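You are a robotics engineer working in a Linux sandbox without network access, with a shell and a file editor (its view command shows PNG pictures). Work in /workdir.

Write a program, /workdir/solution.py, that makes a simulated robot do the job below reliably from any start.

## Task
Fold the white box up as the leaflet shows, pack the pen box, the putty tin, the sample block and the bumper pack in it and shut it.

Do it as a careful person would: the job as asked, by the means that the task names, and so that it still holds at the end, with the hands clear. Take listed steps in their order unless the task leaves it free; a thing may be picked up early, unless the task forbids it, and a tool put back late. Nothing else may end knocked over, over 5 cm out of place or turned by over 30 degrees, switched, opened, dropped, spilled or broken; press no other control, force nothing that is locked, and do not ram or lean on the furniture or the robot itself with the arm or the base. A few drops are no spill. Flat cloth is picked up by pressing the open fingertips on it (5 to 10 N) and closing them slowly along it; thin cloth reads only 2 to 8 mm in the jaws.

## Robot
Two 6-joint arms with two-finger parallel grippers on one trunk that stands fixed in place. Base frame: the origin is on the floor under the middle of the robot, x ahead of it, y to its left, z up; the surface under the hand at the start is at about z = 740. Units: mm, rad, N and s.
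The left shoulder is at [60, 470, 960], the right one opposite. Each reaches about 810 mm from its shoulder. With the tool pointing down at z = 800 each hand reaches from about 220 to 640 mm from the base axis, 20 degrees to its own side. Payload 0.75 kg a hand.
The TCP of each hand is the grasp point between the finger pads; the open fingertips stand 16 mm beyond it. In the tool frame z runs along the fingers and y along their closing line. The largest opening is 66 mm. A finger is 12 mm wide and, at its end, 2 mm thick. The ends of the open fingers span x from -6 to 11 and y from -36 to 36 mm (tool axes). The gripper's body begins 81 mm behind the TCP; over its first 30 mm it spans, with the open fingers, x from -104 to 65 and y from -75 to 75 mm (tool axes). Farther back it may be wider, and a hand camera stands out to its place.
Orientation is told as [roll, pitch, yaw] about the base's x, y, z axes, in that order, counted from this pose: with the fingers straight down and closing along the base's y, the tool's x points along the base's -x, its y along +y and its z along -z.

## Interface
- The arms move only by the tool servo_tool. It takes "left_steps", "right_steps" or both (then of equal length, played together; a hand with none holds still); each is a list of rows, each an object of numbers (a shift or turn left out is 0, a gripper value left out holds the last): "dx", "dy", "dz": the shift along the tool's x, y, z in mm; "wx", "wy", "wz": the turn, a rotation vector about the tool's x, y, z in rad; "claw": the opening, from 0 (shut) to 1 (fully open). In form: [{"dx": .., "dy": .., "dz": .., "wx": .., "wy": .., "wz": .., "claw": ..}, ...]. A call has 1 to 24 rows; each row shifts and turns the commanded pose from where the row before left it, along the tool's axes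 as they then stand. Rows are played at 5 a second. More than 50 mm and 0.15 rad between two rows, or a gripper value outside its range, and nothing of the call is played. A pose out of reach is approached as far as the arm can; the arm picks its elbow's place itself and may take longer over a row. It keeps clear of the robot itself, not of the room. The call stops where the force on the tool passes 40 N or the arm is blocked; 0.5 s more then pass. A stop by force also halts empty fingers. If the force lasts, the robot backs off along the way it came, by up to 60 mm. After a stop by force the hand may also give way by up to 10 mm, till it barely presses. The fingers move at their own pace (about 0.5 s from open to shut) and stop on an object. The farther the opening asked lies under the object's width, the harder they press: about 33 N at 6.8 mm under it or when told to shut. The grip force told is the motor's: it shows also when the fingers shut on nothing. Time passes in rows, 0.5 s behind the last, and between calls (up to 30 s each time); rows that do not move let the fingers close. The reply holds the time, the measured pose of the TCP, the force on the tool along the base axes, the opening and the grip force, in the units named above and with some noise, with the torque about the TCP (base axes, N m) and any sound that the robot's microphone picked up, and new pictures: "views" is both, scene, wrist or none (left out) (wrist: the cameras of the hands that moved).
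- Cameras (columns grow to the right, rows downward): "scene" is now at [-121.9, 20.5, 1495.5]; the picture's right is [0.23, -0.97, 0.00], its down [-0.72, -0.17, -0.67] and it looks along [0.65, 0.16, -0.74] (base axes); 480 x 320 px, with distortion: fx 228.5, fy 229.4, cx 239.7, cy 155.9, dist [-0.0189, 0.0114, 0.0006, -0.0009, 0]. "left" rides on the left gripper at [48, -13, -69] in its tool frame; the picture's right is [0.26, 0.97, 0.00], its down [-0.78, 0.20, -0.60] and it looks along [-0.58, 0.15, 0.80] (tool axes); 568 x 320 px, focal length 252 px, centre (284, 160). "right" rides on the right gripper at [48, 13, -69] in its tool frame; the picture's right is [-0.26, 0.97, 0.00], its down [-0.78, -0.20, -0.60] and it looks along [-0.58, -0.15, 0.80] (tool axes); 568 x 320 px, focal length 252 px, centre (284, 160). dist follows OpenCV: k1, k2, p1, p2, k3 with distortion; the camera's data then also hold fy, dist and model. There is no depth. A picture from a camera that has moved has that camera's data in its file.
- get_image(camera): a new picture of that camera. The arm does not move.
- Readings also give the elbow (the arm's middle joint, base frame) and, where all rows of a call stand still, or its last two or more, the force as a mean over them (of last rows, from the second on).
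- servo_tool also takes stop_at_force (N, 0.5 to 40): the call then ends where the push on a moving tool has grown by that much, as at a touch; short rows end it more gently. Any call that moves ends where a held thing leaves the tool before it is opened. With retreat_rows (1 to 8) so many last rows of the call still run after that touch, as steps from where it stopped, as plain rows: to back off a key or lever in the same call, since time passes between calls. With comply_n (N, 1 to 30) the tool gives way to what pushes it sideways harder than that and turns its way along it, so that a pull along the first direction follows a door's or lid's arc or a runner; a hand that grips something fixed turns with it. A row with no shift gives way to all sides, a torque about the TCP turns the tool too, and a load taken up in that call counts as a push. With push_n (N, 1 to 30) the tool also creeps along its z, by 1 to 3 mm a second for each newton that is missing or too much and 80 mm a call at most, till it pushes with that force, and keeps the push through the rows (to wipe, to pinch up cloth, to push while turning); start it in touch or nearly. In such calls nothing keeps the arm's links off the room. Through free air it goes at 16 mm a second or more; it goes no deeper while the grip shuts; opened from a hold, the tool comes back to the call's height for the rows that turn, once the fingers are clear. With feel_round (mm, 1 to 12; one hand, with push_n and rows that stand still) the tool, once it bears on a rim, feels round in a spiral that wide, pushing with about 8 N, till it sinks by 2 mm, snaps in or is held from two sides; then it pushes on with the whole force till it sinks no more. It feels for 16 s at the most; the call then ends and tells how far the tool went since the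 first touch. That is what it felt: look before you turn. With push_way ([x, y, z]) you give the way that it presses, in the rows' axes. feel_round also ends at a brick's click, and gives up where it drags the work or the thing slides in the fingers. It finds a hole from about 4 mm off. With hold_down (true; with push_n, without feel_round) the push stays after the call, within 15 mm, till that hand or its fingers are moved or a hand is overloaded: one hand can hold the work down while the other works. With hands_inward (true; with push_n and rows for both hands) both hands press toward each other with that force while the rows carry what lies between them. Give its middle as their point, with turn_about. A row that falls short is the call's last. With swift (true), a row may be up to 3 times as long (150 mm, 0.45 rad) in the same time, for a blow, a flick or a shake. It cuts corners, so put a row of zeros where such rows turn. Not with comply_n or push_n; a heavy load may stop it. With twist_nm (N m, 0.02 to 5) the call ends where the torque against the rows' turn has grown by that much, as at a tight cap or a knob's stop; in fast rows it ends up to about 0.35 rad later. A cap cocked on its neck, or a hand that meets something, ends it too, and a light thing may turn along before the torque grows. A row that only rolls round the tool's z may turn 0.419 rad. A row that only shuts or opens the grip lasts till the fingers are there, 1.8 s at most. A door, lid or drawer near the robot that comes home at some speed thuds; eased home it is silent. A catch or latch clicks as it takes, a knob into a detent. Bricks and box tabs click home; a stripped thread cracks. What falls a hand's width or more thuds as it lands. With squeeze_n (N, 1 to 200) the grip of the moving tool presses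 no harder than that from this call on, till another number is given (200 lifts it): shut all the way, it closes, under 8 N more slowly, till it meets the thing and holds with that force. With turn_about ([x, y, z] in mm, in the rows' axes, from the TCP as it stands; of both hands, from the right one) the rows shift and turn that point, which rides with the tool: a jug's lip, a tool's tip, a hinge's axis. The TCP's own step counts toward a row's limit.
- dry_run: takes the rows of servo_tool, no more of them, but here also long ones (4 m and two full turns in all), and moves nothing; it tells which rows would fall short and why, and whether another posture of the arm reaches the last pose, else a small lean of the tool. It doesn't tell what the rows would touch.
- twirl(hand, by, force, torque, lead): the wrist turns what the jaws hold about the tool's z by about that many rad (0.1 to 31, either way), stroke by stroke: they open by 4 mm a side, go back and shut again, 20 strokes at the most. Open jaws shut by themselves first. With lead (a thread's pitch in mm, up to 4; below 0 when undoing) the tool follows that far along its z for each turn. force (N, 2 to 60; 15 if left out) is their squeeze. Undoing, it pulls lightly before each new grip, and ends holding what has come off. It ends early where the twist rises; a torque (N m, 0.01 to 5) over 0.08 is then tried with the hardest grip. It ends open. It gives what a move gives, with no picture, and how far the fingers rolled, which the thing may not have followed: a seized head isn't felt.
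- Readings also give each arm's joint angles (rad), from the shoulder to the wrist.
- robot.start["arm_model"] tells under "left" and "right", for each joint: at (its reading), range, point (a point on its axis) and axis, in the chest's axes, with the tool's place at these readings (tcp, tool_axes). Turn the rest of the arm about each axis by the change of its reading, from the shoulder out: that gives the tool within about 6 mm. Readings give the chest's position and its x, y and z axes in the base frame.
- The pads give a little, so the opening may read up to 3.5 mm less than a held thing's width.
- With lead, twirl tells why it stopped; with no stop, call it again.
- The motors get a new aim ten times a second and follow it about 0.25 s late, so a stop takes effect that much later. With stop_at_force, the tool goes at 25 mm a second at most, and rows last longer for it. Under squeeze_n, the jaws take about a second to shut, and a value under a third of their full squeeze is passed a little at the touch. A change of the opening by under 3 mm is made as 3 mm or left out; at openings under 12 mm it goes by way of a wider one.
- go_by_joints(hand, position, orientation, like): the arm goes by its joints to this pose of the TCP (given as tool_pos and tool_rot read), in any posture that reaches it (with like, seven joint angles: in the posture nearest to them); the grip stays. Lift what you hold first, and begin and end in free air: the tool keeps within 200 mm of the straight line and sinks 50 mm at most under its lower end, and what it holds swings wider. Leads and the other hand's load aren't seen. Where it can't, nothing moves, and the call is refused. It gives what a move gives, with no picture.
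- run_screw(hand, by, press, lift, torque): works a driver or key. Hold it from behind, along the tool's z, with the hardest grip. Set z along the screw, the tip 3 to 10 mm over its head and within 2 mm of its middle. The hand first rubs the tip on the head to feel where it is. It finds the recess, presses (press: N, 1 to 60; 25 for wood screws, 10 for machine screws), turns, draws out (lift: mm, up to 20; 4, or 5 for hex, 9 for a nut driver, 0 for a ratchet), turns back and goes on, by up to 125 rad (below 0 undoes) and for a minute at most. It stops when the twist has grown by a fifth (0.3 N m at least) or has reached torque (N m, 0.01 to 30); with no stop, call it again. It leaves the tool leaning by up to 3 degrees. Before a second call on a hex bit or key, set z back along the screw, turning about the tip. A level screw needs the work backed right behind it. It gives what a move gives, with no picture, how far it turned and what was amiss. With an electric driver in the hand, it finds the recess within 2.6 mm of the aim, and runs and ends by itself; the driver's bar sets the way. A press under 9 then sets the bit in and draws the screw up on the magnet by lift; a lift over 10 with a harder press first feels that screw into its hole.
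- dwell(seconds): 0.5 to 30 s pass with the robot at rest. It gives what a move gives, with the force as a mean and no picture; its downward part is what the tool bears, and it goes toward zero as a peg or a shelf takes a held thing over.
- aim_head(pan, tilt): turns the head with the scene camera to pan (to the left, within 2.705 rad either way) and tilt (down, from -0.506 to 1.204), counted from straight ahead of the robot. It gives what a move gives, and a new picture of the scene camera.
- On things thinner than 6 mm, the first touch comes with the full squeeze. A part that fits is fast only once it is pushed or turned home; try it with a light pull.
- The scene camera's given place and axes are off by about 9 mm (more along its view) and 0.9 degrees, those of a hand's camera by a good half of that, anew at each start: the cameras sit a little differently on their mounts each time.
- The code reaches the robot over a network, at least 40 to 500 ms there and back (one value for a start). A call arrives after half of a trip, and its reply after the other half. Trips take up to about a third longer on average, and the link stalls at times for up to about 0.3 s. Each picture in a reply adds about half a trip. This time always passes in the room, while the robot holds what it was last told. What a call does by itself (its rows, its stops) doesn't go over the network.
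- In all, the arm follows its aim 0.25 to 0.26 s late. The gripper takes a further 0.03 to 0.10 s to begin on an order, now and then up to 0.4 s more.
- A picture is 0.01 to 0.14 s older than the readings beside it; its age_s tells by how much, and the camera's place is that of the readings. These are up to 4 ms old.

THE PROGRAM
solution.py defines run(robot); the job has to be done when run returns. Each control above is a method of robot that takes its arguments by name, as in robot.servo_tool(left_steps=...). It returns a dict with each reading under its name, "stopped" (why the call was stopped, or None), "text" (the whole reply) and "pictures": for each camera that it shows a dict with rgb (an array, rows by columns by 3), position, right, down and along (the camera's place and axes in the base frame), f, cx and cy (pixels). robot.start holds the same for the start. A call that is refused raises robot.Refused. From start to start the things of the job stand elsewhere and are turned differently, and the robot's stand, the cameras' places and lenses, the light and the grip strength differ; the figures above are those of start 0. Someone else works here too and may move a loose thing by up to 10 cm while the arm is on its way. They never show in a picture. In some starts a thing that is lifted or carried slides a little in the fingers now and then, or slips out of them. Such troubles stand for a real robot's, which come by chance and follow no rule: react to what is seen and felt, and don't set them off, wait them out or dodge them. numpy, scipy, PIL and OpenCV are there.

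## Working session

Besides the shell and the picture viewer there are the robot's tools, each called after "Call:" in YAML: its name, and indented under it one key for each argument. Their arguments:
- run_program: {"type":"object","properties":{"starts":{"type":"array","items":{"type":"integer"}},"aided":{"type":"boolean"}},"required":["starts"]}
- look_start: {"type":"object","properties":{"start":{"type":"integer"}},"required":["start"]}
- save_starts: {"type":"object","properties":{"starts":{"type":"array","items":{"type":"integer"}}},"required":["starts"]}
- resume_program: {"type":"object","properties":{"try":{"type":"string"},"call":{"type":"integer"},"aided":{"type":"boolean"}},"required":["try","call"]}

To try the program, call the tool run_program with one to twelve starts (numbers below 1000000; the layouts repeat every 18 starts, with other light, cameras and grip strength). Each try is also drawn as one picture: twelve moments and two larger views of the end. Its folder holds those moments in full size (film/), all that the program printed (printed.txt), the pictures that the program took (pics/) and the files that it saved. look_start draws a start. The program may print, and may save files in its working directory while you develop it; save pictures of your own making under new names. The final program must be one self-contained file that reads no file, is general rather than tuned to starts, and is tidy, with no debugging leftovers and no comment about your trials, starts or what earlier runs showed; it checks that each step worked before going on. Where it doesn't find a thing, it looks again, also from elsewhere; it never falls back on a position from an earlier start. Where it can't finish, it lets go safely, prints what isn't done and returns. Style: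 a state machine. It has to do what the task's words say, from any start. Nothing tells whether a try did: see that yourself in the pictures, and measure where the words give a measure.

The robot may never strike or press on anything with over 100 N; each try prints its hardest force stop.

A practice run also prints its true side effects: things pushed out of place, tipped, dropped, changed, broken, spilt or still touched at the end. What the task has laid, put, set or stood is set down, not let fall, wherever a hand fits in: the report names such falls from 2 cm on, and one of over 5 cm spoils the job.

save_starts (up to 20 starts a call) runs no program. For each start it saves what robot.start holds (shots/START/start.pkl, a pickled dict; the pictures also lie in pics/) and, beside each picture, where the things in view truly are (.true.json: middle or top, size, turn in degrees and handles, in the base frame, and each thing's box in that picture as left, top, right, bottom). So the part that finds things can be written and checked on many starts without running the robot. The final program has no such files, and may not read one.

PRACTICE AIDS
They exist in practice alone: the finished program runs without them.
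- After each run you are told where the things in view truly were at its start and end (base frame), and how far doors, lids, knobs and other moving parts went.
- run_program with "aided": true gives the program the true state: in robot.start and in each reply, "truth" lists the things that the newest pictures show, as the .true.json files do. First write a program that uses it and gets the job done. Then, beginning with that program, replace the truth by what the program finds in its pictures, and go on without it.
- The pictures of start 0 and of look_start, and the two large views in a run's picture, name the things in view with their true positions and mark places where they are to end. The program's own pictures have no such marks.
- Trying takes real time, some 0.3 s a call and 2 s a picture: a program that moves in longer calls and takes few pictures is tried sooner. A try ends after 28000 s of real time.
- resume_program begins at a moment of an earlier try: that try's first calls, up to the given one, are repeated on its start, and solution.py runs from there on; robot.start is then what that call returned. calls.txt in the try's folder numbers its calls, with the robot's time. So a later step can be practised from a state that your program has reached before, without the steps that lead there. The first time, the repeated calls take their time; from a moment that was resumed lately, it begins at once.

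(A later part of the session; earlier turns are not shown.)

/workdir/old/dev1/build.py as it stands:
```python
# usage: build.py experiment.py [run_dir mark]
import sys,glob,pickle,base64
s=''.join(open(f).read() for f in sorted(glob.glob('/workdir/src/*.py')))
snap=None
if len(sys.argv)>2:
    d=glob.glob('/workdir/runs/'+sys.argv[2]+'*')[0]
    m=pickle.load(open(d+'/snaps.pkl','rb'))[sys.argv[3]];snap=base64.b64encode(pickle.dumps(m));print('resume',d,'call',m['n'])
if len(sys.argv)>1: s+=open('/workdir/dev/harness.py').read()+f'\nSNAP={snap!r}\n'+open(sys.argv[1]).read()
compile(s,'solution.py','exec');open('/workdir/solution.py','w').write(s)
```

```bash
cd /workdir; cat src/70_*
```

```text
# ---------------------------------------------------------------- states: folding

FRONT_HOLD, BACK_HOLD = (0, -38), (-5, 62)


def hold_front(job):
    hold(job, job.hands()[0], FRONT_HOLD, (45, 35), (30,))


def pinning(box, along, tilt, lean, flip):
    """The keys that set the shut fingers on the flat far side."""
    key = Across(box.crease("far side"), -along, lean, flip).key(BOTH, (-18, 1.5), tilt, 0.0, standing=True, box=box)
    return [key, key.shifted(50 * UP)]


def tipping(box, station, along, tilt, lean, flip):
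    """The keys that pry the blank up about the far crease, scoop up its near edge and grip it,
    and turn the near side up while they take the box to its station."""
    def far_crease(box):
        return Across(box.crease("near side") @ Pose((SPAN, 0, 0)), along, lean, flip)

    across, width, lift = far_crease(box), SPAN + WALL, 44.0
    yield from prying(across, width, box)
    yield across.key(OUTER, (-width - 14, 1.5), tilt, box=box)
    for angle, tilt in np.linspace((4, tilt), (lift, 40), 6):
        yield across.key(OUTER, under(section((angle, width), off=-1.5), tilt, GRIP), tilt, box=box)
    yield across.key(BOTH, section((lift, width - GRIP)), 42, 0.0, box=box)
    for part, base, side in ((0.3, 32, 30), (0.6, 20, 58), (0.85, 9, 80), (1, 2, 94), (1, 0.7, 108), (1, 0.7, 123),
                             (1, 0.7, 75)):
        moved = box.moved(box.place + part * (station - box.place))
        yield far_crease(moved).key(BOTH, section((base, SPAN), (side, WALL - GRIP)), 90 - base - side, 0.0, box=moved)


PINNING = (0, -10), LEANS[2:], FLIPS
TIPPING = (36, 28), UPRIGHT_FIRST[:-2], FLIPS


def first_place(box):
    """A place near the blank's, and turned as it is, at which both hands can work on it."""
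    x, _, yaw = box.place
    return vec(np.clip(x, np.interp(abs(deg(yaw)), (5, 18), (442, 415)), 470), np.clip(2.5 * deg(yaw), -35, 30), yaw)


def bring_blank(job):
    """Drag the flat blank with the fingertips to where it can be lifted."""
    rig, (_, arm) = job.rig, job.hands()
    for _ in range(5):
        shift = first_place(job.box) - job.box.place
        if abs(shift[0]) < 10 and abs(shift[1]) < 25:
            return raise_near_side

        def stroke(y, lean):
            point = job.box.pose()((0, y, 1.5))
            R = leaning(arm.name, point, lean)
            return [tip_at(point + by, R, low_corner(R), JAW) for by in (SLACK, shift)]

        start, end = job.plan(arm, stroke, (60, 120, 190), (10, 20, 30))
        job.approach(arm, start)
        rig.follow(arm, start.but(push=-12 * UP))
        rig.follow(arm, start.but(push=6 * unit(shift) - 14 * UP), end, step=6)
        rig.follow(arm, Key(arm.pose(), push=SLACK))
        job.leave(arm)
        job.box = job.box.moved(job.box.place + shift)
        job.rest(arm)
        job.find_blank()
    raise Trouble("the blank doesn't slide")


def raise_near_side(job):
    """With the far side pinned, pry the blank up and grip its near side; turn that up and set the box in place."""
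    rig, best = job.rig, (0.0, None, None)
    for pin, along in itertools.product(job.hands(), (0, 30, -30, 60, -60)):
        pinned = functools.partial(pinning, job.box, along)
        tipped = functools.partial(tipping, job.box, job.station, along)
        ease, _ = job.obstacles(pin).easiest(pinned, PINNING)
        if ease > best[0] + 0.1:
            ease = min(ease, job.obstacles(job.other(pin)).easiest(tipped, TIPPING, best[0])[0])
        if ease > best[0] + 0.1:
            best = (ease, pin, along)
    _, pin, along = best
    require(pin, "there is no room to lift the blank")
    arm = job.other(pin)
    job.approach(pin, job.plan(pin, functools.partial(pinning, job.box, along), *PINNING)[0])
    rig.follow(pin, pin.key(push=-20 * UP))
    rig.press(pin, 23)
    pin.holding = "far side"
    job.look(arm=arm, at=(-80, along, 0))
    keys = job.plan(arm, functools.partial(tipping, job.box, job.station, along), *TIPPING)
    pry(job, arm, keys[:10])
    keys = keys[10:]
    rig.follow(arm, keys[0].shifted(20 * UP), keys[0], step=12)
    rig.follow(arm, keys[1])
    rig.follow(arm, *keys[2:7], step=10)
    rig.follow(arm, keys[7], step=5, squeeze_n=200)
    pinch(job, arm, "near side")
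    rig.wait(2)
    job.box.angles.update({"base": 44, "far side": 44})
    job.rest(pin)
    rig.follow(arm, *keys[8:-1], step=12)
    rig.wait(7)
    rig.follow(arm, keys[-4], keys[-1], step=14)
    rig.grip(arm, 30)
    rig.follow(arm, arm.key().drawn(50), step=25)
    job.box = job.box.moved(job.station).folded({"base": 0, "near side": 68, "far side": 20})
    angles = job.look(*SIDES, arm=arm)
    job.rest(arm)
    require(angles["near side"] > 50, "the near side doesn't stand")
    return raise_far_side


def raise_far_side(job):
    """Hook a finger behind the far side, which now stands a little off the table, and fold it well over."""
    rig, (arm, holder) = job.rig, job.hands()
    hold(job, holder, BACK_HOLD)
    start = job.look("far side", arm=arm, at=(70, -60, 10))["far side"]
    crease = job.box.crease("far side")

    def stroke(tilt, lean, flip):
        across = Across(crease, 35, lean, flip)
        keys = []
        for angle in np.linspace(start, 119, 10):
            tip = under(section((angle, WALL), off=-1.5), min(tilt, 85 - angle), 17)
            push = crease.R @ rot_y(rad(angle)) @ (3 * max(np.cos(rad(angle)), 0), 0, 3.5)
            keys.append(across.key(OUTER, tip, min(tilt, 105 - angle), standing=True, push=push))
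        return [keys[0].shifted(-14 * crease.R[:, 0])] + keys

    keys = job.plan(arm, stroke, (15, 8, 0), (-28, -36, -43), FLIPS)
    job.approach(arm, keys[0])
    rig.follow(arm, *keys[1:])
    rig.wait(7)
    away = keys[-6].shifted(crease.R @ (-8, 0, 35))
    rig.follow(arm, *(key.but(push=SLACK) for key in (keys[-3], keys[-6], away)), step=12)
    job.box.angles["far side"] = 68
    angles = job.look(*SIDES, arm=arm, at=(0, -100, 20))
    require(angles["far side"] > 50, "the far side doesn't stand")
    return fold_front_ears


def fold_front_ears(job):
    arm, holder = job.hands()
    hold(job, holder, BACK_HOLD)
    for name in FRONT_EARS:
        if job.box.angles[name] < 55:
            fold_ear(job, arm, name, 125)
            job.box.angles[name] = 72
    angles = job.look(*SIDES, *FRONT_EARS, arm=arm, at=(0, -90, 20))
    require(all(angles[name] > 55 for name in FRONT_EARS), "a front ear is not folded in")
    return crease_rim


def crease_rim(job):
    """Lift the blank so that a finger gets under its front end; then grip the rim and bend its crease."""
    rig, (arm, helper) = job.rig, job.hands()

    def stroke(lean, flip):
        across = Across(job.box.crease("front"), 0, lean, flip)
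        keys = [across.key(OUTER, (u, -1.2), 45, standing=True) for u in (-121, -91)]
        keys += [across.key(OUTER, section((front, 49.1), (8, beyond), off=off), 45)
                 for front, beyond, off in ((15, 37, -6), (25, 20, -6), (32, 1.5, -2))]
        keys.append(across.key(BOTH, section((32, 49.1), (8, 1.5)), 45, 0.0))
        return keys + [across.key(BOTH, section((front, 49.1), (rim, 1.5)), 85 - front - rim, 0.0) for front, rim in (
            (26, 30), (20, 50), (14, 70), (10, 90), (8, 105), (8, 114), (12, 85), (18, 60))]

    job.rest(arm)
    gripped = grip_wall(job, helper, "near side", -30, LEANS, 16)
    rig.follow(helper, helper.key().shifted(42 * UP))
    option = job.best(arm, stroke, UPRIGHT_FIRST, FLIPS)
    keys = stroke(*option)
    job.approach(arm, keys[0].shifted(3 * UP))
    rig.follow(arm, keys[1].shifted(3 * UP), keys[1].but(push=-10 * UP))
    rig.follow(helper, gripped.but(opening=None).shifted(15 * UP))
    rig.grip(helper, 30)
    rig.follow(helper, helper.key().drawn(45), step=12)
    job.look()
    hold(job, helper, BACK_HOLD)
    job.look()
    keys = stroke(*option)
    rig.follow(arm, arm.key(push=1.5 * (job.box.crease("front").R[:, 0] + UP)).shifted(8 * UP), *keys[2:5], step=10)
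    rig.work(arm, keys[4], most=8)
    rig.follow(arm, keys[5], step=4.5, squeeze_n=200)
    pinch(job, arm, "rim")
    rig.work(arm, *keys[6:12], most=4)
    rig.wait(7)
    rig.work(arm, *keys[12:], most=2)
    rig.follow(arm, arm.key(opening=20, push=SLACK), arm.key(), arm.key(), arm.key().drawn(65), step=25)
    job.box.angles.update(front=15, rim=63)
    angles = job.look(*SIDES, "front", "rim", "inner", arm=arm, at=(0, -110, 20))
    require(angles["rim"] + angles["inner"] > 40, "the rim is not creased")
    return roll_front


def roll_front(job):
    """Stand the front wall up against the ears, push the sides upright, and roll the inner wall over the ears."""
    rig, (arm, helper) = job.rig, job.hands()

    def clamping(lean, flip):
        across = Across(job.box.crease("near side"), 60, lean, flip)
        return [across.key(INNER, (28, 1.5), -8, opening, standing=True) for opening in (JAW, 26)]

    def raising(flip):
        crease, keys = job.box.crease("front"), []
        start = job.box.angles["front"]
        for angle in [start - 3] + [angle for angle in (25, 40, 55, 68, 78, 85, 89) if angle > min(start, 50)]:
            tilt = np.interp(angle, (40, 90), (35, -6))
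            across = Across(crease, 30, np.interp(tilt, (-6, 10, 35), (-22, -10, -8)), flip)
            keys.append(across.key(OUTER, under(section((angle, 50), off=-1.5), tilt, 12), tilt))
        beside = keys[0].shifted(-22 * crease.R[:, 0])
        return [beside.shifted(crease.R @ (-10, 0, 38)), beside] + keys + [across.key(OUTER, (-2, 9), -6)]

    def poking(points):
        return lambda *slant: [tip_at(point, leaning(helper.name, points[0], *slant), opening=0.0) for point in points]

    astride, clamped = job.plan(helper, clamping, (-36, -28, -43, -20), FLIPS)
    job.approach(helper, astride, 60 * UP)
    rig.follow(helper, astride.but(push=-22 * UP), squeeze_n=200)
    rig.press(helper, 27)
    job.look()
    flip, = job.best(arm, raising, FLIPS)
    keys, crease = raising(flip), job.box.crease("front")
    job.approach(arm, keys[0], 35 * UP)
    rig.follow(arm, keys[1], step=20)
    rig.work(arm, *keys[2:-5], most=6)
    rig.follow(helper, clamped.but(push=helper.push - 2 * UP), step=3)
    rig.press(helper, 28)
    rig.work(arm, *keys[-5:-1], most=6)
    rig.follow(arm, keys[-1], keys[-1].but(push=arm.push * (1, 1, 0) - 22 * UP))
    rig.follow(arm, arm.key(opening=56, push=crease.R[:, 0] - 24 * UP), *[arm.key()] * 3, squeeze_n=10)
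    rig.press(arm, 27)
    rig.follow(helper, helper.key(push=-4 * UP), astride.shifted(2 * UP).but(push=SLACK), step=3)
    job.leave(helper, 65 * UP)
    job.box.angles.update({"near side": 88, "near front ear": 90, "far front ear": 105, "front": 90, "rim": 55})
    job.look()

    for name, along in ("far side", -60), ("near side", 60):
        keys = job.plan(helper, poking([job.box.crease(name)((u, along, 36)) for u in (-42, -28, -20, -14, -9, -5, -5)]),
                        (20, 30, 10, 40), (0, 15, -15, 30, -30), (0, 45, -45, 90))
        job.approach(helper, keys[0], 30 * UP)
        rig.work(helper, *keys[1:], most=4)
        rig.wait(3)
        rig.follow(helper, keys[2].but(push=SLACK), keys[2].shifted(35 * UP), step=5)
        job.box.angles.update({name: 88, "far front ear": 90})

    roof = [job.box.folded({"rim": min(bend, 95), "inner": max(bend - 95, 0)}).frames()["inner"]((60, -182.3, -4))
            for bend in (48, 65, 85, 105, 125, 140, 152, 162)]
    keys = job.plan(helper, poking(roof), (45, 50, 40), (-20, -10, -30, 0), (-60, -45, -80, 0, 100, 130))
    job.approach(helper, keys[0], 20 * UP)
    rig.work(helper, *keys[1:], most=7)

    def closing(opening):
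        across = Across(job.box.crease("front"), 30, -22, flip)
        return across.key(INNER, (opening - 1.5, 1.5), -np.interp(opening, (10, 64), (0, 6)), opening, standing=True)

    off = job.box.pose().R @ ((arm.aim().p - closing(64).pose.p) @ job.box.pose().R * (1, 0, 1))
    for openings in ((58, 52, 46, 40), (34, 28, 24, 20)):
        rig.follow(arm, *(closing(opening).shifted(off).but(push=-18 * UP) for opening in openings), squeeze_n=200)
    job.leave(helper, crease.R @ (25, 0, 45))
    for opening in (16, 12.5, 6, 0):
        rig.follow(arm, closing(max(opening, 9.7)).shifted(off).but(opening=opening, push=-10 * UP))
    rig.wait(1)
    rolled = 6.5 < arm.opening() < 13
    rig.follow(arm, arm.key(opening=33, push=SLACK), arm.key(), arm.key())
    job.leave(arm, 60 * UP)
    require(rolled, "the inner wall is not rolled over the ears")
    job.box.angles.update(rim=80, inner=99)
    return lock_front


def lock_front(job):
    """Press on the rim till the inner wall's tabs click into their slots."""
    rig, (arm, helper) = job.rig, job.hands()
    job.look(*SIDES, arm=helper, at=(0, 0, 20))

    def stroke(lean, flip):
        return [Across(job.box.crease("front"), 0, lean, flip).key(BOTH, (6.5, 52), 0, 0.0, standing=True)]

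    job.rest(helper)
    key, = job.plan(arm, stroke, (-10, -20, 0), FLIPS)
    job.approach(arm, key.shifted(4 * UP), 15 * UP)
    rig.settle(arm)
    rig.follow(arm, *(arm.key(push=-force * UP).shifted(-4 * UP) for force in (6, 12, 18, 24)))
    rig.press(arm, 27)
    job.leave(arm, 40 * UP)
    job.box.angles.update(front=89.4, rim=87.4, inner=92)
    angles = job.look(*SIDES, arm=helper, at=(0, 0, 20))
    require(rig.clicks, "the tabs haven't clicked home")
    require(all(angles[name] > 82 for name in SIDES), "the front wall doesn't hold the sides")
    return fold_back_ears


def fold_back_ears(job):
    _, arm = job.hands()
    job.rest(arm)
    hold_front(job)
    job.look(arm=arm, at=(0, 110, 20))
    for name in BACK_EARS:
        if job.box.angles[name] < 86:
            fold_ear(job, arm, name, 162)
            job.box.angles[name] = 94
    angles = job.look(*BACK_EARS, arm=arm, at=(0, 110, 20))
    require(all(angles[name] > 86 for name in BACK_EARS), "a back ear is not folded in")
    return raise_back


def raise_back(job):
    """Pry the lid's end off the table, then swing lid and back wall up."""
    rig, (_, arm) = job.rig, job.hands()
    hold_front(job)
    angles = job.look("back", "lid", "flap", arm=arm, at=(0, 300, 10))
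    if angles["back"] + angles["lid"] < 4:
        pry(job, arm, job.plan(arm, lambda *option: prying(Across(job.box.crease("lid"), 0, *option), 223.2, job.box),
                               UPRIGHT_FIRST, FLIPS))
        job.box.angles.update(lid=5)
        angles = job.look("back", "lid", "flap", arm=arm, at=(0, 300, 10))
        require(angles["back"] + angles["lid"] > 2.5, "the lid doesn't come off the table")
    sweep_lid(job, arm, 62, 44)
    angles = job.look("back", "lid", "flap", *WINGS, arm=arm, at=(0, 200, 80))
    require(angles["back"] + angles["lid"] > 30, "the back wall doesn't come up")
    return crease_wings


def crease_wings(job):
    _, arm = job.hands()
    hold_front(job)
    for name, peak in ("near wing", 112), ("far wing", 112), ("flap", 95):
        if job.box.angles[name] < 35:
            twist(job, arm, name, peak)
            angles = job.look("back", "lid", name, arm=arm, at=(0, 200, 80))
            require(angles[name] > 35, f"the {name} is not creased")
    return fold_wings


def fold_wings(job):
    _, arm = job.hands()
    hold_front(job)
    for name in WINGS:
        if job.box.angles[name] < 84:
            press_over(job, arm, name, 160)
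            angles = job.look("back", "lid", name, arm=arm, at=(0, 220, 20))
            require(angles[name] > 84, f"the {name} doesn't stay folded in")
    if job.box.angles["back"] < 12:
        sweep_lid(job, arm, 65, 30)
        angles = job.look("back", "lid", "flap", arm=arm, at=(0, 200, 60))
        require(angles["back"] > 12, "the back wall doesn't come up")
    return pack


def on_lid(job, back, lid, beyond, R, side=0):
    """The key that lays a fingertip, or both, on the lid's outer face so far beyond its crease."""
    box = job.box.folded({"back": back, "lid": lid})
    face = box.frames()["lid"]
    return tip_at(face((0, 145.8 + beyond, -1.5)), R, low_corner(R, JAW, side, -face.R[:, 2]), JAW, box=box)


def stand_lid(job):
    """With the box held by its near side, push the back wall upright and bend the lid's crease."""
    rig, (holder, arm) = job.rig, job.hands()
    grip_wall(job, holder, "near side", -45, (45, 36), 18)
    angles = job.look("back", "lid", "flap", arm=arm, at=(0, 180, 60))
    R = job.box.pose().R @ frame(vec(0, -np.sin(rad(55)), -np.cos(rad(55))), vec(1, 0, 0))
    way = [(angles["back"] - 8, angles["lid"], 160), (50, 25, 160), (68, 34, 150), (78, 36, 110), (86, 38, 70), (90, 42, 55)]
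    keys = [on_lid(job, *stage, R) for stage in way]
    job.approach(arm, keys[0], -30 * R[:, 2])
    rig.work(arm, *keys[1:], most=3)
    rig.wait(7)
    rig.follow(arm, *(on_lid(job, back, lid, 55, R).but(push=SLACK) for back, lid in ((75, 35), (60, 25), (40, 18))))
    rig.follow(arm, arm.key().drawn(30), step=20)
    rig.grip(holder, 20)
    rig.follow(holder, holder.key().drawn(70), step=25)
    job.box.angles.update(back=45, lid=18)
    angles = job.look("back", "lid", "flap", arm=holder, at=(0, 0, 30))
    require(angles["back"] > 28, "the lid doesn't stand up")
    return shut_lid


def shut_lid(job):
    """One hand swings the lid down with a finger on it and one on the back wall; the other tucks the flap in."""
    rig, (tucker, arm) = job.rig, job.hands()

    def at_front(y, z, **more):
        R = job.box.pose().R @ frame(vec(0, np.sin(rad(35)), -np.cos(rad(35))), vec(-1, 0, 0))
        return tip_at(job.box.pose()((0, y, z)), R, low_corner(R), JAW, **more)

    def behind(back, lid, beyond, tilt):
        R = job.box.crease("back").R @ rot_y(-rad(tilt)) @ frame(-UP, vec(-1, 0, 0))
        return on_lid(job, back, lid, beyond, R, INNER)

    def cornered(lid):
        below, bend = np.interp(lid, (30, 70), (20, 22)), rad(lid)
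        beyond = np.sqrt(64 ** 2 - (below * np.sin(bend)) ** 2) - below * np.cos(bend) - 3 * np.tan(bend / 2) + 1
        return behind(90.5, lid, beyond, deg(np.arctan2(below + beyond * np.cos(bend), beyond * np.sin(bend))))

    job.approach(tucker, at_front(-94, 50.5))
    rig.follow(tucker, tucker.key(push=-12 * UP))
    angles = job.box.angles
    job.approach(arm, behind(angles["back"] - 10, angles["lid"] - 5, 75, 52), 30 * job.box.pose().R[:, 1])
    rig.work(arm, behind(75, 30, 70, 52), behind(86, 40, 60, 52), cornered(52), cornered(60), most=3)
    rig.follow(tucker, at_front(-94, 54, push=SLACK), at_front(-132, 54))
    job.box.angles.update(back=90.5, lid=55)
    job.look("lid", "flap")
    rig.work(arm, cornered(66), cornered(72.5), most=4)
    job.box.angles.update(lid=71)
    job.look("lid", "flap")
    rig.work(tucker, *(at_front(y, 54) for y in (-118, -108, -100, -94, -90, -90)), most=8)
    rig.work(arm, cornered(76), most=6)
    rig.follow(tucker, at_front(-96, 54, push=tucker.push / 2))
    rig.work(arm, cornered(80), most=8)
    rig.follow(tucker, at_front(-105, 56, push=SLACK), at_front(-125, 65))
    rig.work(arm, cornered(85), cornered(88), cornered(90), most=12)
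    rig.follow(arm, Key(arm.pose(), push=SLACK), Key(arm.pose()).drawn(50))
    job.box.angles.update(lid=90, flap=90)
    return inspect


def inspect(job):
    """With the hands clear, see that the lid stays down."""
    for arm in job.arms:
        job.rest(arm)
    job.rig.wait(10)
    angles = job.look("lid", "flap", arm=job.hands()[0], at=(0, -70, 40))
    job.rest(job.hands()[0])
    require(angles["lid"] > 86, "the lid doesn't stay shut")
    return None
```

```bash
cd /workdir; cat src/75_* src/80_*; cat dev/aided.py; cat dev/build.py
```

```text
# ---------------------------------------------------------------- states: getting ready and packing

SLOTS = {"sample block": (-34, -38, 0), "bumper pack": (42, -38, 0), "pen box": (0, 60, 0), "putty tin": (0, 16, 90)}
SQUEEZE = 10


def plan_carry(job, arm, thing, goal):
    """The keys at which an arm takes a thing and sets it down."""
    others = [other for other in job.things.values() if other.name != thing.name]
    opening = min(thing.size[1] + 24, JAW)

    def stroke(sideways, lean, spin, flip, end):
        R = frame(vec(np.sin(rad(lean)), 0, -np.cos(rad(lean))), vec(0, flip, 0))
        spot = (6.5 - thing.size[2] / 2) * UP
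        taking = thing.pose.R @ rot_z(rad(spin)) @ turn(vec(rad(sideways), 0, 0)) @ R
        take = tip_at(thing.pose(spot) + opening / 2 * abs(rad(sideways)) * UP, taking, opening=opening)
        put = tip_at(goal.pose(spot), goal.pose.R @ rot_z(rad(end)) @ R, opening=thing.size[1] + 8)
        tips = take.pose([fingertip(opening + 12, side) for side in (1, -1)])
        crowded = any(other.distance(tips).min() < 12 for other in others)
        return [] if crowded else [take, put, take.shifted(50 * UP), put.shifted(80 * UP)]

    return job.plan(arm, stroke, (0, 7, -7, 14, -14), (20, 28, 12, 35, 0, 42),
                    range(0, 360, 30 if thing.round else 180), FLIPS, (0, 180))[:2]


def carry(job, name, goal):
    """Take a thing from where it is and set it down where the function goal says."""
    rig = job.rig
    arm = min(job.arms, key=lambda arm: norm(job.things[name].pose.p - SHOULDER[arm.name]))
    job.rest(job.other(arm))
    for _ in range(4):
        thing = job.look_at(arm, name)
        take, put = plan_carry(job, arm, thing, goal)
        job.travel(arm, posture(arm.name, take.pose.shifted(50 * UP)), take.opening)
        if job.still_there(arm, thing):
            break
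    else:
        raise Trouble(f"the {name} doesn't stay where it was seen")
    rig.follow(arm, take)
    rig.grip(arm, 0.0, SQUEEZE)
    rig.wait(1)
    require(-5 < arm.opening() - thing.size[1] < 4, f"the {name} is not in the jaws")
    del job.things[name]
    arm.load = Thing(name, put.pose.inverse() @ goal.pose)
    rig.follow(arm, arm.key().shifted(60 * UP), step=12)
    job.travel(arm, posture(arm.name, put.pose.shifted(80 * UP)), 0.0)
    rig.follow(arm, Key(put.pose).shifted(12 * UP))
    rig.follow(arm, Key(put.pose.shifted(arm.lag() * (1, 1, 0) + UP)), step=4)
    rig.follow(arm, arm.key(push=-7 * UP))
    arm.load, job.things[name] = None, goal
    rig.grip(arm, put.opening)
    job.leave(arm, 75 * UP)
    return arm


def survey(job):
    """Find the blank, and learn the arms' and the cameras' errors from pictures of it."""
    rig = job.rig
    for arm in job.arms:
        rig.anchor(arm, REST[arm.name])
    rig.call("aim_head", pan=0.0, tilt=0.85)
    views = [job.view()]
    job.box = find_blank(views[0])
    require(job.box, "the flat box is not to be seen")
    job.leaflet = find_leaflet(views[0], job.box)
    job.find_things()
    for arm in job.arms:
        for q in survey_postures(arm, job.box, job.obstacles(arm)):
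            job.travel(arm, q)
            views.append(job.view(arm))
        job.rest(arm)
    job.head_errors, miss = calibrate(views + [job.view()], job.arms, job.box)
    require(miss < 1.5, "the pictures of the blank don't agree")
    foot = job.leaflet((0, 0, 0))[0] - 150 * abs(job.leaflet.R[1, 0])
    job.station = vec(np.clip(foot - 225, 405, 420), -15 * job.box.side, 0)
    return clear_table


def in_the_way(job, first, points):
    """Whether the blank, on its way by the first place to its station, or a hand at its edges comes to these points."""
    for place in [*np.linspace(job.box.place, first, 6), *np.linspace(first, job.station, 10)]:
        local = job.box.moved(place).pose().back(points)
        if any((inside_by(outline, local) > -25).any() for _, _, _, outline in PANELS.values()):
            return True
    x, y = abs(local[:, 0]), local[:, 1]
    pried = norm(job.box.moved(first).pose().back(points) - (-150, 15, 0), axis=1) < 65
    return bool((pried | ((x < 70) & (y > -285) & (y < 455)) | ((x < 175) & (y > -200) & (y < 330))).any())


def clear_table(job):
    """Set aside those of the four things that lie where the box will be folded, or so far off that they are hard to reach."""
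    job.find_blank()
    job.find_things()
    first = first_place(job.box)
    for name, thing in list(job.things.items()):
        if in_the_way(job, first, thing.rim()) or min(norm(thing.pose.p - p) for p in SHOULDER.values()) > 635:
            side = np.sign(thing.pose.p[1])
            places = [lying(name, x, side * y, 0) for x in range(380, 601, 20) for y in range(330, 551, 20)]
            free = [place for place in places if not in_the_way(job, first, place.rim() - (0, 20 * side, 0)) and all(
                other.distance(place.rim()).min() > 40 and place.distance(other.rim()).min() > 40
                for other in job.things.values() if other is not thing)]
            require(free, f"there is no room to set the {name} aside")
            job.rest(carry(job, name, min(free, key=lambda place: norm(place.pose.p - thing.pose.p))))
            return clear_table
    return bring_blank


def packed(job, thing):
    """Whether a thing lies on the box's floor, clear of where wings and flap come down."""
    local = job.box.pose().back(thing.rim())
    return bool((abs(local[:, :2]) < 79).all() and (local[:, 2] < 42).all())


def pack(job):
    job.rest(job.hands()[0])
    job.look(arm=job.hands()[1], at=(0, 20, 20))
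    job.rest(job.hands()[1])
    job.find_things()
    for name, (x, y, yaw) in SLOTS.items():
        if not packed(job, job.things[name]):
            slot = lying(name, *job.box.pose()((x, y * job.box.side, 0))[:2], job.box.place[2] + rad(yaw), TABLE + 3)
            require(packed(job, job.look_at(carry(job, name, slot), name)), f"the {name} doesn't lie in the box")
    return stand_lid


# ---------------------------------------------------------------- the state machine

TRIES = 4


def back_off(job):
    """Let go of everything and bring both hands clear."""
    rig = job.rig
    for arm in job.arms:
        with contextlib.suppress(Trouble, rig.robot.Refused):
            arm.holding = arm.load = None
            rig.follow(arm, Key(arm.pose(), push=SLACK))
            if arm.pose().p[2] < TABLE + 200:
                rig.grip(arm, min(arm.opening() + 14, JAW))
                rig.follow(arm, arm.key().drawn(35), arm.key().drawn(50).shifted(35 * UP))
    for arm in job.arms:
        with contextlib.suppress(Trouble, rig.robot.Refused):
            job.rest(arm)


def run(robot):
    """Each state does one step, checks it and returns the next. A state that fails is tried again."""
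    job, state, failures = Job(robot), survey, collections.Counter()
    while state:
        try:
            state = state(job)
        except (Trouble, robot.Refused) as trouble:
            back_off(job)
            failures[state] += 1
            if failures[state] == TRIES:
                print(f"Not done: stopped at '{state.__name__}', because {trouble}.")
                return
    print("The box is folded, packed and shut.")
def track(views,box,creases):
    DEV.views[-1]['track']=([v.n for v in views],creases,pickled(box))
    b=gauged(true_box(box.side,set().union(*[v.fresh for v in views])));DEV.views[-1]['true']=pickled(b);return b
def find_leaflet(view,box): return Pose((max(box.place[0]+200,625),0,TABLE))
def _fb(self): v=self.view();self.box=track([v],self.box,())
Job.find_blank=_fb
def _ft(self):
    self.view();DEV.views[-1]['find']=1
    for n in SIZES: self.things[n]=true_thing(n)
Job.find_things=_ft
def _la(self,arm,name):
    self.travel(arm,viewpoint(arm,self.things[name].pose.p,self.obstacles(arm),220));self.view(arm);DEV.views[-1]['thing']=name
    self.things[name]=true_thing(name);return self.things[name]
Job.look_at=_la
def _st(self,arm,thing):
    self.view(arm);DEV.views[-1]['check']=thing.name;return norm(true_thing(thing.name).pose.p-thing.pose.p)<3
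Job.still_there=_st
# usage: build.py [-r runprefix mark] [-a] [code ...]   (no args: the final program)
import sys,glob,pickle,base64
s=''.join(open(f).read() for f in sorted(glob.glob('/workdir/src/*.py')))
a=sys.argv[1:];snap=None
if a:
    s+=open('/workdir/dev/harness.py').read()
    if a[0]=='-r':
        d=glob.glob('/workdir/runs/'+a[1]+'*')[0]
        m=pickle.load(open(d+'/snaps.pkl','rb'))[a[2]];snap=base64.b64encode(pickle.dumps(m));print('resume',d,'call',m['n']);a=a[3:]
    for x in a: s+=open('/workdir/dev/aided.py').read() if x=='-a' else open(x).read() if x.endswith('.py') else x+'\n'
    s+=f'\nSNAP={snap!r}\n'
compile(s,'solution.py','exec');open('/workdir/solution.py','w').write(s)
```

```bash
cd /workdir; cat dev/harness.py; cat dev/off.py dev/sub.py dev/sum.sh dev/log.sh; cat dev/close.py; ls runs | tail -12
```

```text
# ---- development harness
import pickle, base64, time, traceback
np.set_printoptions(precision=1,suppress=True,linewidth=200,legacy='1.25')
LOG=open('log.txt','w')
def note(*a): print(*a,file=LOG,flush=True)
def TRUE():
    l,r=('near','far')[::DEV.job.box.side if DEV.job and DEV.job.box else 1]
    d={'front wall':'front','wall top':'rim','inner wall':'inner','back wall':'back','lid':'lid','lid flap':'flap'}
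    return {**{f'{a} {k}':f'{b} {v}' for k,v in (('side','side'),('front ear','front ear'),('back ear','back ear'),('lid wing','wing')) for a,b in(('left',l),('right',r))},**d}
SHORT=lambda n:n.replace('near ','n').replace('far ','f').replace('front ear','fe').replace('back ear','be').replace('side','s').replace('wing','w')
class DEV: n=0; truth={}; fresh=set(); job=None; snaps={}; views=[]; said={}; gauge=None; stop=None; tries=1; eyes=False; state=''
def true_angles(fresh=False): return {v:DEV.truth['white box '+k]['now'] for k,v in TRUE().items() if 'white box '+k in (DEV.fresh if fresh else DEV.truth)}
def tsum(full=False):
    now={SHORT(k):round(v) for k,v in true_angles().items()};b=DEV.truth.get('white box')
    if b: now['B']='(%.0f,%.0f,y%.0f,t%.0f)'%(*b['centre'][:2],b['yaw'],b['tilt'])
    for n in SIZES:
        t=DEV.truth.get(n)
        if t and not full: now[n[:3]]='(%.0f,%.0f,%.0f,y%.0f,t%.0f)'%(*t['centre'],t['yaw'],t['tilt'])
    s=' '.join(f'{k}={v}' for k,v in now.items() if (v not in(0,1,-1) if full else v!=DEV.said.get(k,0)))
    DEV.said.update(now);return s
def pickled(v):
    if isinstance(v,Arm): return ('@arm',v.name)
    if isinstance(v,dict): return {pickled(k):pickled(x) for k,x in v.items()}
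    if isinstance(v,list): return [pickled(x) for x in v]
    if isinstance(v,np.ndarray): return v.copy()
    if type(v).__name__ in('Pose','Box','Thing'): return ('@obj',type(v).__name__,pickled(v.__dict__))
    return v
def unpickled(v,job=None):
    if isinstance(v,tuple) and len(v) and isinstance(v[0],str) and v[0]=='@arm': return job.rig.arms[v[1]]
    if isinstance(v,tuple) and len(v) and isinstance(v[0],str) and v[0]=='@obj':
        c=globals()[v[1]];o=c.__new__(c);o.__dict__.update(unpickled(v[2],job));getattr(o,'angles',{}).setdefault('base',0);return o
    if isinstance(v,dict): return {unpickled(k,job):unpickled(x,job) for k,x in v.items()}
    if isinstance(v,list): return [unpickled(x,job) for x in v]
    return v
def mark(name):
    job=DEV.job
    job.rig.call('dwell',seconds=0.5)
    while name in DEV.snaps: name+='+'
    DEV.snaps[name]={'n':DEV.n,'job':pickled({k:v for k,v in job.__dict__.items() if k!='rig'}),'arms':{h:pickled({k:v for k,v in a.__dict__.items() if k!='rig'}) for h,a in job.rig.arms.items()},'truth':dict(DEV.truth),'gauge':pickled(DEV.gauge),'state':name.rstrip('+')}
    pickle.dump(DEV.snaps,open('snaps.pkl','wb'));note('====',name,'call',DEV.n,'t',round(job.rig.reply['time']),tsum(True))
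def absorb(r):
    if 'truth' in r: DEV.fresh={t['name'] for t in r['truth']};DEV.truth.update({t['name']:t for t in r['truth']})
_call=Rig.call
def _logged(self,control,**kw):
    r=_call(self,control,**kw);DEV.n+=1;absorb(r)
    extra=[l for l in r['text'].split('\n') if 'heard' in l];s=''
    for h,a in self.arms.items():
        if h+'_steps' in kw:
            m,w=a.pose(),a.aim();B=DEV.job.box.pose() if DEV.job.box else Pose();I=lambda v:','.join('%.0f'%x for x in v)
            s+=f"{h[0].upper()}{len(kw[h+'_steps'])} {I(B.back(m(fingertip())))} e{I((m(fingertip())-w(fingertip()))@B.R)} P{I(a.push@B.R)} F{I(a.force()@B.R)} o{a.opening():.0f} g{r[h+'_grasp_force']:.0f}".replace('-0','0').replace(' P0,0,0','')
        elif a.push.any() and norm(a.force()-DEV.said.get(h,0))>3: DEV.said[h]=a.force();extra.append('[%s F%.0f,%.0f,%.0f]'%(h[0],*a.force()))
    t=tsum()
    if s or t or extra: note('',DEV.n,s or control,'STOP '+r['stopped'][:85] if r['stopped'] else '',*extra,t)
    return r
Rig.call=_logged
_view=Job.view
def _seen(self,arm=None):
    v=_view(self,arm);v.n=DEV.n;v.fresh=set(DEV.fresh)
    DEV.views.append({'n':DEV.n,'state':DEV.state,'arm':arm and arm.name,'png':cv2.imencode('.jpg',v.rgb[...,::-1],[1,97,cv2.IMWRITE_JPEG_SAMPLING_FACTOR,cv2.IMWRITE_JPEG_SAMPLING_FACTOR_444])[1],'cam':{'f':v.focal[0],'fy':v.focal[1],'cx':v.centre[0]+.5,'cy':v.centre[1]+.5,'dist':v.dist,'position':v.given.p,'along':v.given.R[:,2],'down':v.given.R[:,1]},'reply':{k:x for k,x in self.rig.reply.items() if k not in('pictures','truth','text')},'errors':{h:a.errors.copy() for h,a in self.rig.arms.items()},'head':self.head_errors.copy(),'box':pickled(self.box),'things':pickled(self.things),'leaflet':pickled(self.leaflet),'truth':dict(DEV.truth),'fresh':set(DEV.fresh),'push':arm and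 arm.push})
    return v
Job.view=_seen
_best=Job.best
def _noted(self,arm,stroke,*c):
    o=_best(self,arm,stroke,*c);note('  best',arm.name[0],getattr(stroke,'func',stroke).__qualname__.replace('.<locals>',''),o,round(self.obstacles(arm).ease(stroke(*o)),2));return o
Job.best=_noted
def true_box(side,fresh):
    A=[];Bp=[];Z=Box((0,0,0),side,true_angles())
    for k,v in TRUE().items():
        if 'white box '+k in fresh and PANELS[v][0]=='base': A.append(Z.crease(v).p[:2]);Bp.append(DEV.truth['white box '+k]['pivot'][:2])
    for k in ('lid','lid flap'):
        if {'white box '+k,'white box lid','white box back wall'}<=fresh: A.append(Z.crease(TRUE()[k]).p[:2]);Bp.append(DEV.truth['white box '+k]['pivot'][:2])
    b=DEV.truth['white box'];c=np.array(b['centre'][:2]);place=vec(*c,wrap(rad(b['yaw'])+(side<0)*np.pi))
    if len(A)>=3:
        A=np.array(A);Bp=np.array(Bp);a,b=A-A.mean(0),Bp-Bp.mean(0)
        yaw=np.arctan2((a[:,0]*b[:,1]-a[:,1]*b[:,0]).sum(),(a*b).sum());place=vec(*(Bp.mean(0)-rot_z(yaw)[:2,:2]@A.mean(0)),yaw)
    return Box(place,side,true_angles())
def gauged(box):
    P=DEV.gauge@box.pose();return box.moved((*P.p[:2],np.arctan2(P.R[1,0],P.R[0,0])))
def true_thing(name):
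    t=DEV.truth[name];return Thing(name,(DEV.gauge or Pose())@Pose(t['centre'],rot_z(rad(t['yaw']))))
_calibrate=calibrate
def calibrate(views,arms,box):
    r=_calibrate(views,arms,box)
    if DEV.truth: DEV.gauge=box.pose()@true_box(box.side,DEV.fresh).pose().inverse()
    note('  calibrated',round(r[1],2),box.place[:2],DEV.gauge and DEV.gauge(box.pose().p)-box.pose().p);return r
def run(robot):
    job=DEV.job=Job(robot);absorb(robot.start);state=survey;failures=collections.Counter()
    s=SNAP and pickle.loads(base64.b64decode(SNAP))
    if s and robot.start.get('time',1)>0:
        job.__dict__.update(unpickled(s['job'],job));DEV.n=s['n'];DEV.truth=s['truth'];DEV.gauge=unpickled(s['gauge']);state=globals()[s['state']]
        for h,a in job.rig.arms.items(): a.__dict__.update(unpickled(s['arms'][h],job))
    first=True
    while state:
        DEV.state=state.__name__
        if not first: mark(state.__name__)
        first=False
        if state.__name__==DEV.stop: break
        try: state=state(job)
        except (Trouble,robot.Refused) as trouble:
            note('!!!!',DEV.state,DEV.n,repr(trouble)[:200],[f'{f.name}:{f.lineno}' for f in traceback.extract_tb(trouble.__traceback__)[1:4]],tsum(True));failures[state]+=1
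            if failures[state]>=DEV.tries: job.view();job.view(job.arms[0]);job.view(job.arms[1]);break
            back_off(job);state=getattr(trouble,'then',None) or state
        except Exception: note('!!!!',traceback.format_exc()[-700:]);break
    else: mark('end')
    pickle.dump(DEV.views,open('views.pkl','wb'))
# offline helpers: exec(open('/workdir/dev/off.py').read())
import os,sys,glob,pickle,json,time
os.chdir('/tmp')
_s=''.join(open(f).read() for f in sorted(glob.glob('/workdir/src/*.py')));open('/tmp/off_src.py','w').write(_s)
exec(compile(_s,'/tmp/off_src.py','exec'))
_h=open('/workdir/dev/harness.py').read();exec(_h[_h.index('def pickled'):_h.index('def mark')]);exec(_h[_h.index('SHORT='):_h.index('class DEV')])
np.set_printoptions(precision=1,suppress=True,linewidth=200,legacy='1.25')
class Fake:
    def __init__(s,r): s.start=r
def shot(n):
    r=pickle.load(open(f'/workdir/shots/{n}/start.pkl','rb'));truth={}
    for f in glob.glob(f'/workdir/shots/{n}/pics/*.true.json'):
        j=json.load(open(f))
        for t in j if isinstance(j,list) else j['things']: truth[t['name']]=t
    return r,truth
def records(run): return pickle.load(open(glob.glob(f'/workdir/runs/{run}*')[0]+'/views.pkl','rb'))
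def as_view(d):
    arm=None
    if d['arm']:
        rig=Rig(Fake(d['reply']))
        for h,a in rig.arms.items(): a.errors=d['errors'][h];a.q=a.joints()
        arm=rig.arms[d['arm']]
    v=View({**d['cam'],'rgb':cv2.imdecode(d['png'],1)[...,::-1].copy()},arm,d['head']);v.d=d;return v
def sheet(ims,cols,name='a'):
    h=max(i.shape[0] for i in ims);w=max(i.shape[1] for i in ims);ims=[np.pad(np.uint8(i),((0,h-i.shape[0]),(0,w-i.shape[1]),(0,0))) for i in ims]
    ims+=[ims[0]*0]*(-len(ims)%cols)
    cv2.imwrite(f'/workdir/pics/{name}.png',np.vstack([np.hstack(ims[i:i+cols]) for i in range(0,len(ims),cols)])[...,::-1])
def label(im,t): im=np.ascontiguousarray(np.uint8(im));cv2.putText(im,str(t),(3,14),0,.45,(255,0,0),1);return im
import glob
def sub(p,*pairs):
    p=(glob.glob('/workdir/src/'+p+'*')+glob.glob('/workdir/dev/'+p+'*'))[0];s=open(p).read()
    for a,b in zip(pairs[::2],pairs[1::2]):
        if isinstance(a,tuple):
            i=s.index(a[0]);j=s.index(a[1],i+1) if a[1] else len(s);s=s[:i]+b+s[j:]
        else:
            assert a in s,(p,a);s=s.replace(a,b)
    open(p,'w').write(s)
# usage: sum.sh n  : outcome of the last n runs
for d in $(ls -d /workdir/runs/* | tail -${1:-1}); do echo "## $(basename $d)"; grep '^!!!!' -A${2:-0} $d/log.txt | grep -v '^--' | cut -c1-330; grep '^====' $d/log.txt | tail -1; done
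# usage: log.sh [run|-] [from-state [to-state]]
d=$(ls -d /workdir/runs/${1#-}* | tail -1); echo $d
if [ -n "$2" ]; then sed -n "/^==== $2/,/^==== ${3:-zzz}/p" $d/log.txt; else cat $d/log.txt; fi | tr -s ' '
def raise_back(job,arm):
    rig=job.rig;C=job.box.crease('back');a0=job.box.angles
    def stroke(lean,flip):
        out=[]
        for s in np.linspace(0,1,9)**1.3:
            b,l=a0['back']+s*(65-a0['back']),a0['lid']+s*(30-a0['lid']);B=job.box.folded({'back':b,'lid':l});E=C.back(B.frames()['lid']((0,330,-1.5)))
            t=np.interp(b+l,(30,95),(40,10));K=E+18*vec(np.sin(rad(t+5)),0,-np.cos(rad(t+5)))
            if K[2]<2: K=E+(K-E)*(E[2]-2)/(E[2]-K[2])
            out.append(planar(job,arm,'back',0,lean,flip,t,K[0],K[2]));out[-1].box=B
        return [out[0].shifted(-55*C.R[:,0])]+out
    opt=job.best(arm,stroke,itertools.product((0,)+LEANS,(1,-1)));P=stroke(*opt);DEV.tip[arm.name]=fingertip(JAW,opt[1])
    job.approach(arm,P[0],1.0)
    for p in P[1:10]: rig.step(arm,p,most=2.5)
    rig.call('dwell',seconds=5)
    rig.follow(arm,[P[8],P[7],P[6],P[6].shifted(-25*C.R[:,0]),P[6].shifted(-25*C.R[:,0]+70*UP)],[0*UP]*5,step=16)
def grip(job,arm,name,along,leans,depth=18):
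    rig=job.rig;C=job.box.crease(name);a=job.box.angles[name]
    def stroke(lean,flip):
        Rm=job.astride(name,lean,flip,a-90)
        return [tip_at(C(rot_y(rad(a))@(-49.5+d,along,0)),Rm) for d in (depth,-25)]
    P=stroke(*job.best(arm,stroke,itertools.product(leans,(1,-1)),30))
    job.approach(arm,P[0],0.45,P[1].p-P[0].p);rig.play({arm:[arm.q]*4},{arm:0.0})
    return P

def lid_key(job,flip,lean,b,l,d,t):
    B=job.box.folded({'back':b,'lid':l});F=B.frames()['lid'];Rm=job.astride('back',lean,flip,-t)
    p=tip_at(F((0,145.8+d,-1.5)),Rm,low_corner(Rm,JAW,-flip,-F.R[:,2]));p.box=B;return p
def corner_key(job,flip,lean,l,b=90.5):
    h=np.interp(l,(30,70),(20,22));a=rad(l)
    d=-h*np.cos(a)+np.sqrt(64**2-(h*np.sin(a))**2)-3*np.tan(a/2)+1
    return lid_key(job,flip,lean,b,l,d,deg(np.arctan2(h+d*np.cos(a),d*np.sin(a))))
def experiment(job):
    rig,L,R=job.rig,job.left,job.right;DEV.quiet=True
    raise_back(job,L);true_locate(job);note(tsum());mark('raised');assert job.box.angles["back"]>15
    job.leave(R,80*UP);true_locate(job);grip(job,R,'side-',-45,(45,));a0=job.box.angles
    def key(b,l,d,t):
        B=job.box.folded({'back':b,'lid':l});F=B.frames()['lid'];Rm=B.pose().R@frame(vec(0,-np.sin(rad(t)),-np.cos(rad(t))),vec(1,0,0))
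        return tip_at(F((0,145.8+d,-1.5)),Rm,low_corner(Rm,normal=-F.R[:,2]))
    P=[key(*k) for k in [(a0['back']-8,a0['lid'],160,55),(50,25,160,55),(68,34,150,55),(78,36,110,55),(86,38,70,55),(90,42,55,55)]]
    job.approach(L,P[0],1.0,-30*P[0].R[:,2])
    for p in P[1:]: rig.step(L,p,most=3)
    rig.call('dwell',seconds=7);note(tsum())
    rig.follow(L,[key(75,35,55,55),key(60,25,55,55),key(45,20,55,55)],[0*UP]*3)
    rig.play({R:[R.q]*2},{R:0.2});rig.shift(R,-70*R.aim().R[:,2]);true_locate(job);note(tsum());mark('upright')
    close(job)
def close(job):
    rig,L,R=job.rig,job.left,job.right;B=job.box.pose();a0=job.box.angles
    Rm=B.R@frame(vec(0,np.sin(rad(35)),-np.cos(rad(35))),vec(-1,0,0));note('D405 up',-Rm[2,0])
    T=lambda y,z:tip_at(job.box.pose()((0,y,z)),Rm,low_corner(Rm))
    job.approach(R,T(-94,50.5),1.0);rig.move(R,push=-12*UP);DEV.quiet=False;DEV.tip['left']=fingertip(JAW,-1);DEV.tip['right']=low_corner(Rm)
    P=[lid_key(job,1,0,a0['back']-10,a0['lid']-5,75,52),lid_key(job,1,0,75,30,70,52),lid_key(job,1,0,86,40,60,52)]+[corner_key(job,1,0,l) for l in(52,60)]
    job.approach(L,P[0],1.0,30*B.R[:,1])
    for p in P[1:]: rig.step(L,p,most=3)
    rig.follow(R,[T(-94,54),T(-132,54)],[0*UP]*2);true_locate(job)
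    for l in (66,72.5): rig.step(L,corner_key(job,1,0,l),most=4)
    true_locate(job);mark('low')
    for y in(-118,-108,-100,-94,-90,-90): rig.step(R,T(y,54),most=8)
    mark('tucked')
    for l in (76,79,82): rig.step(L,corner_key(job,1,0,l),most=15)
    rig.follow(R,[T(-105,56),T(-125,65)],[0*UP]*2)
    for l in (85,88,90): rig.step(L,corner_key(job,1,0,l),most=15)
    job.leave(L,vec(0,20,50));rig.call('dwell',seconds=20);job.view(R);job.view();mark('shut')
092_start5
093_start3
094_start0
094_start1
094_start3
094_start5
095_start3
096_start3
097_start10
097_start12
097_start19
097_start3
```

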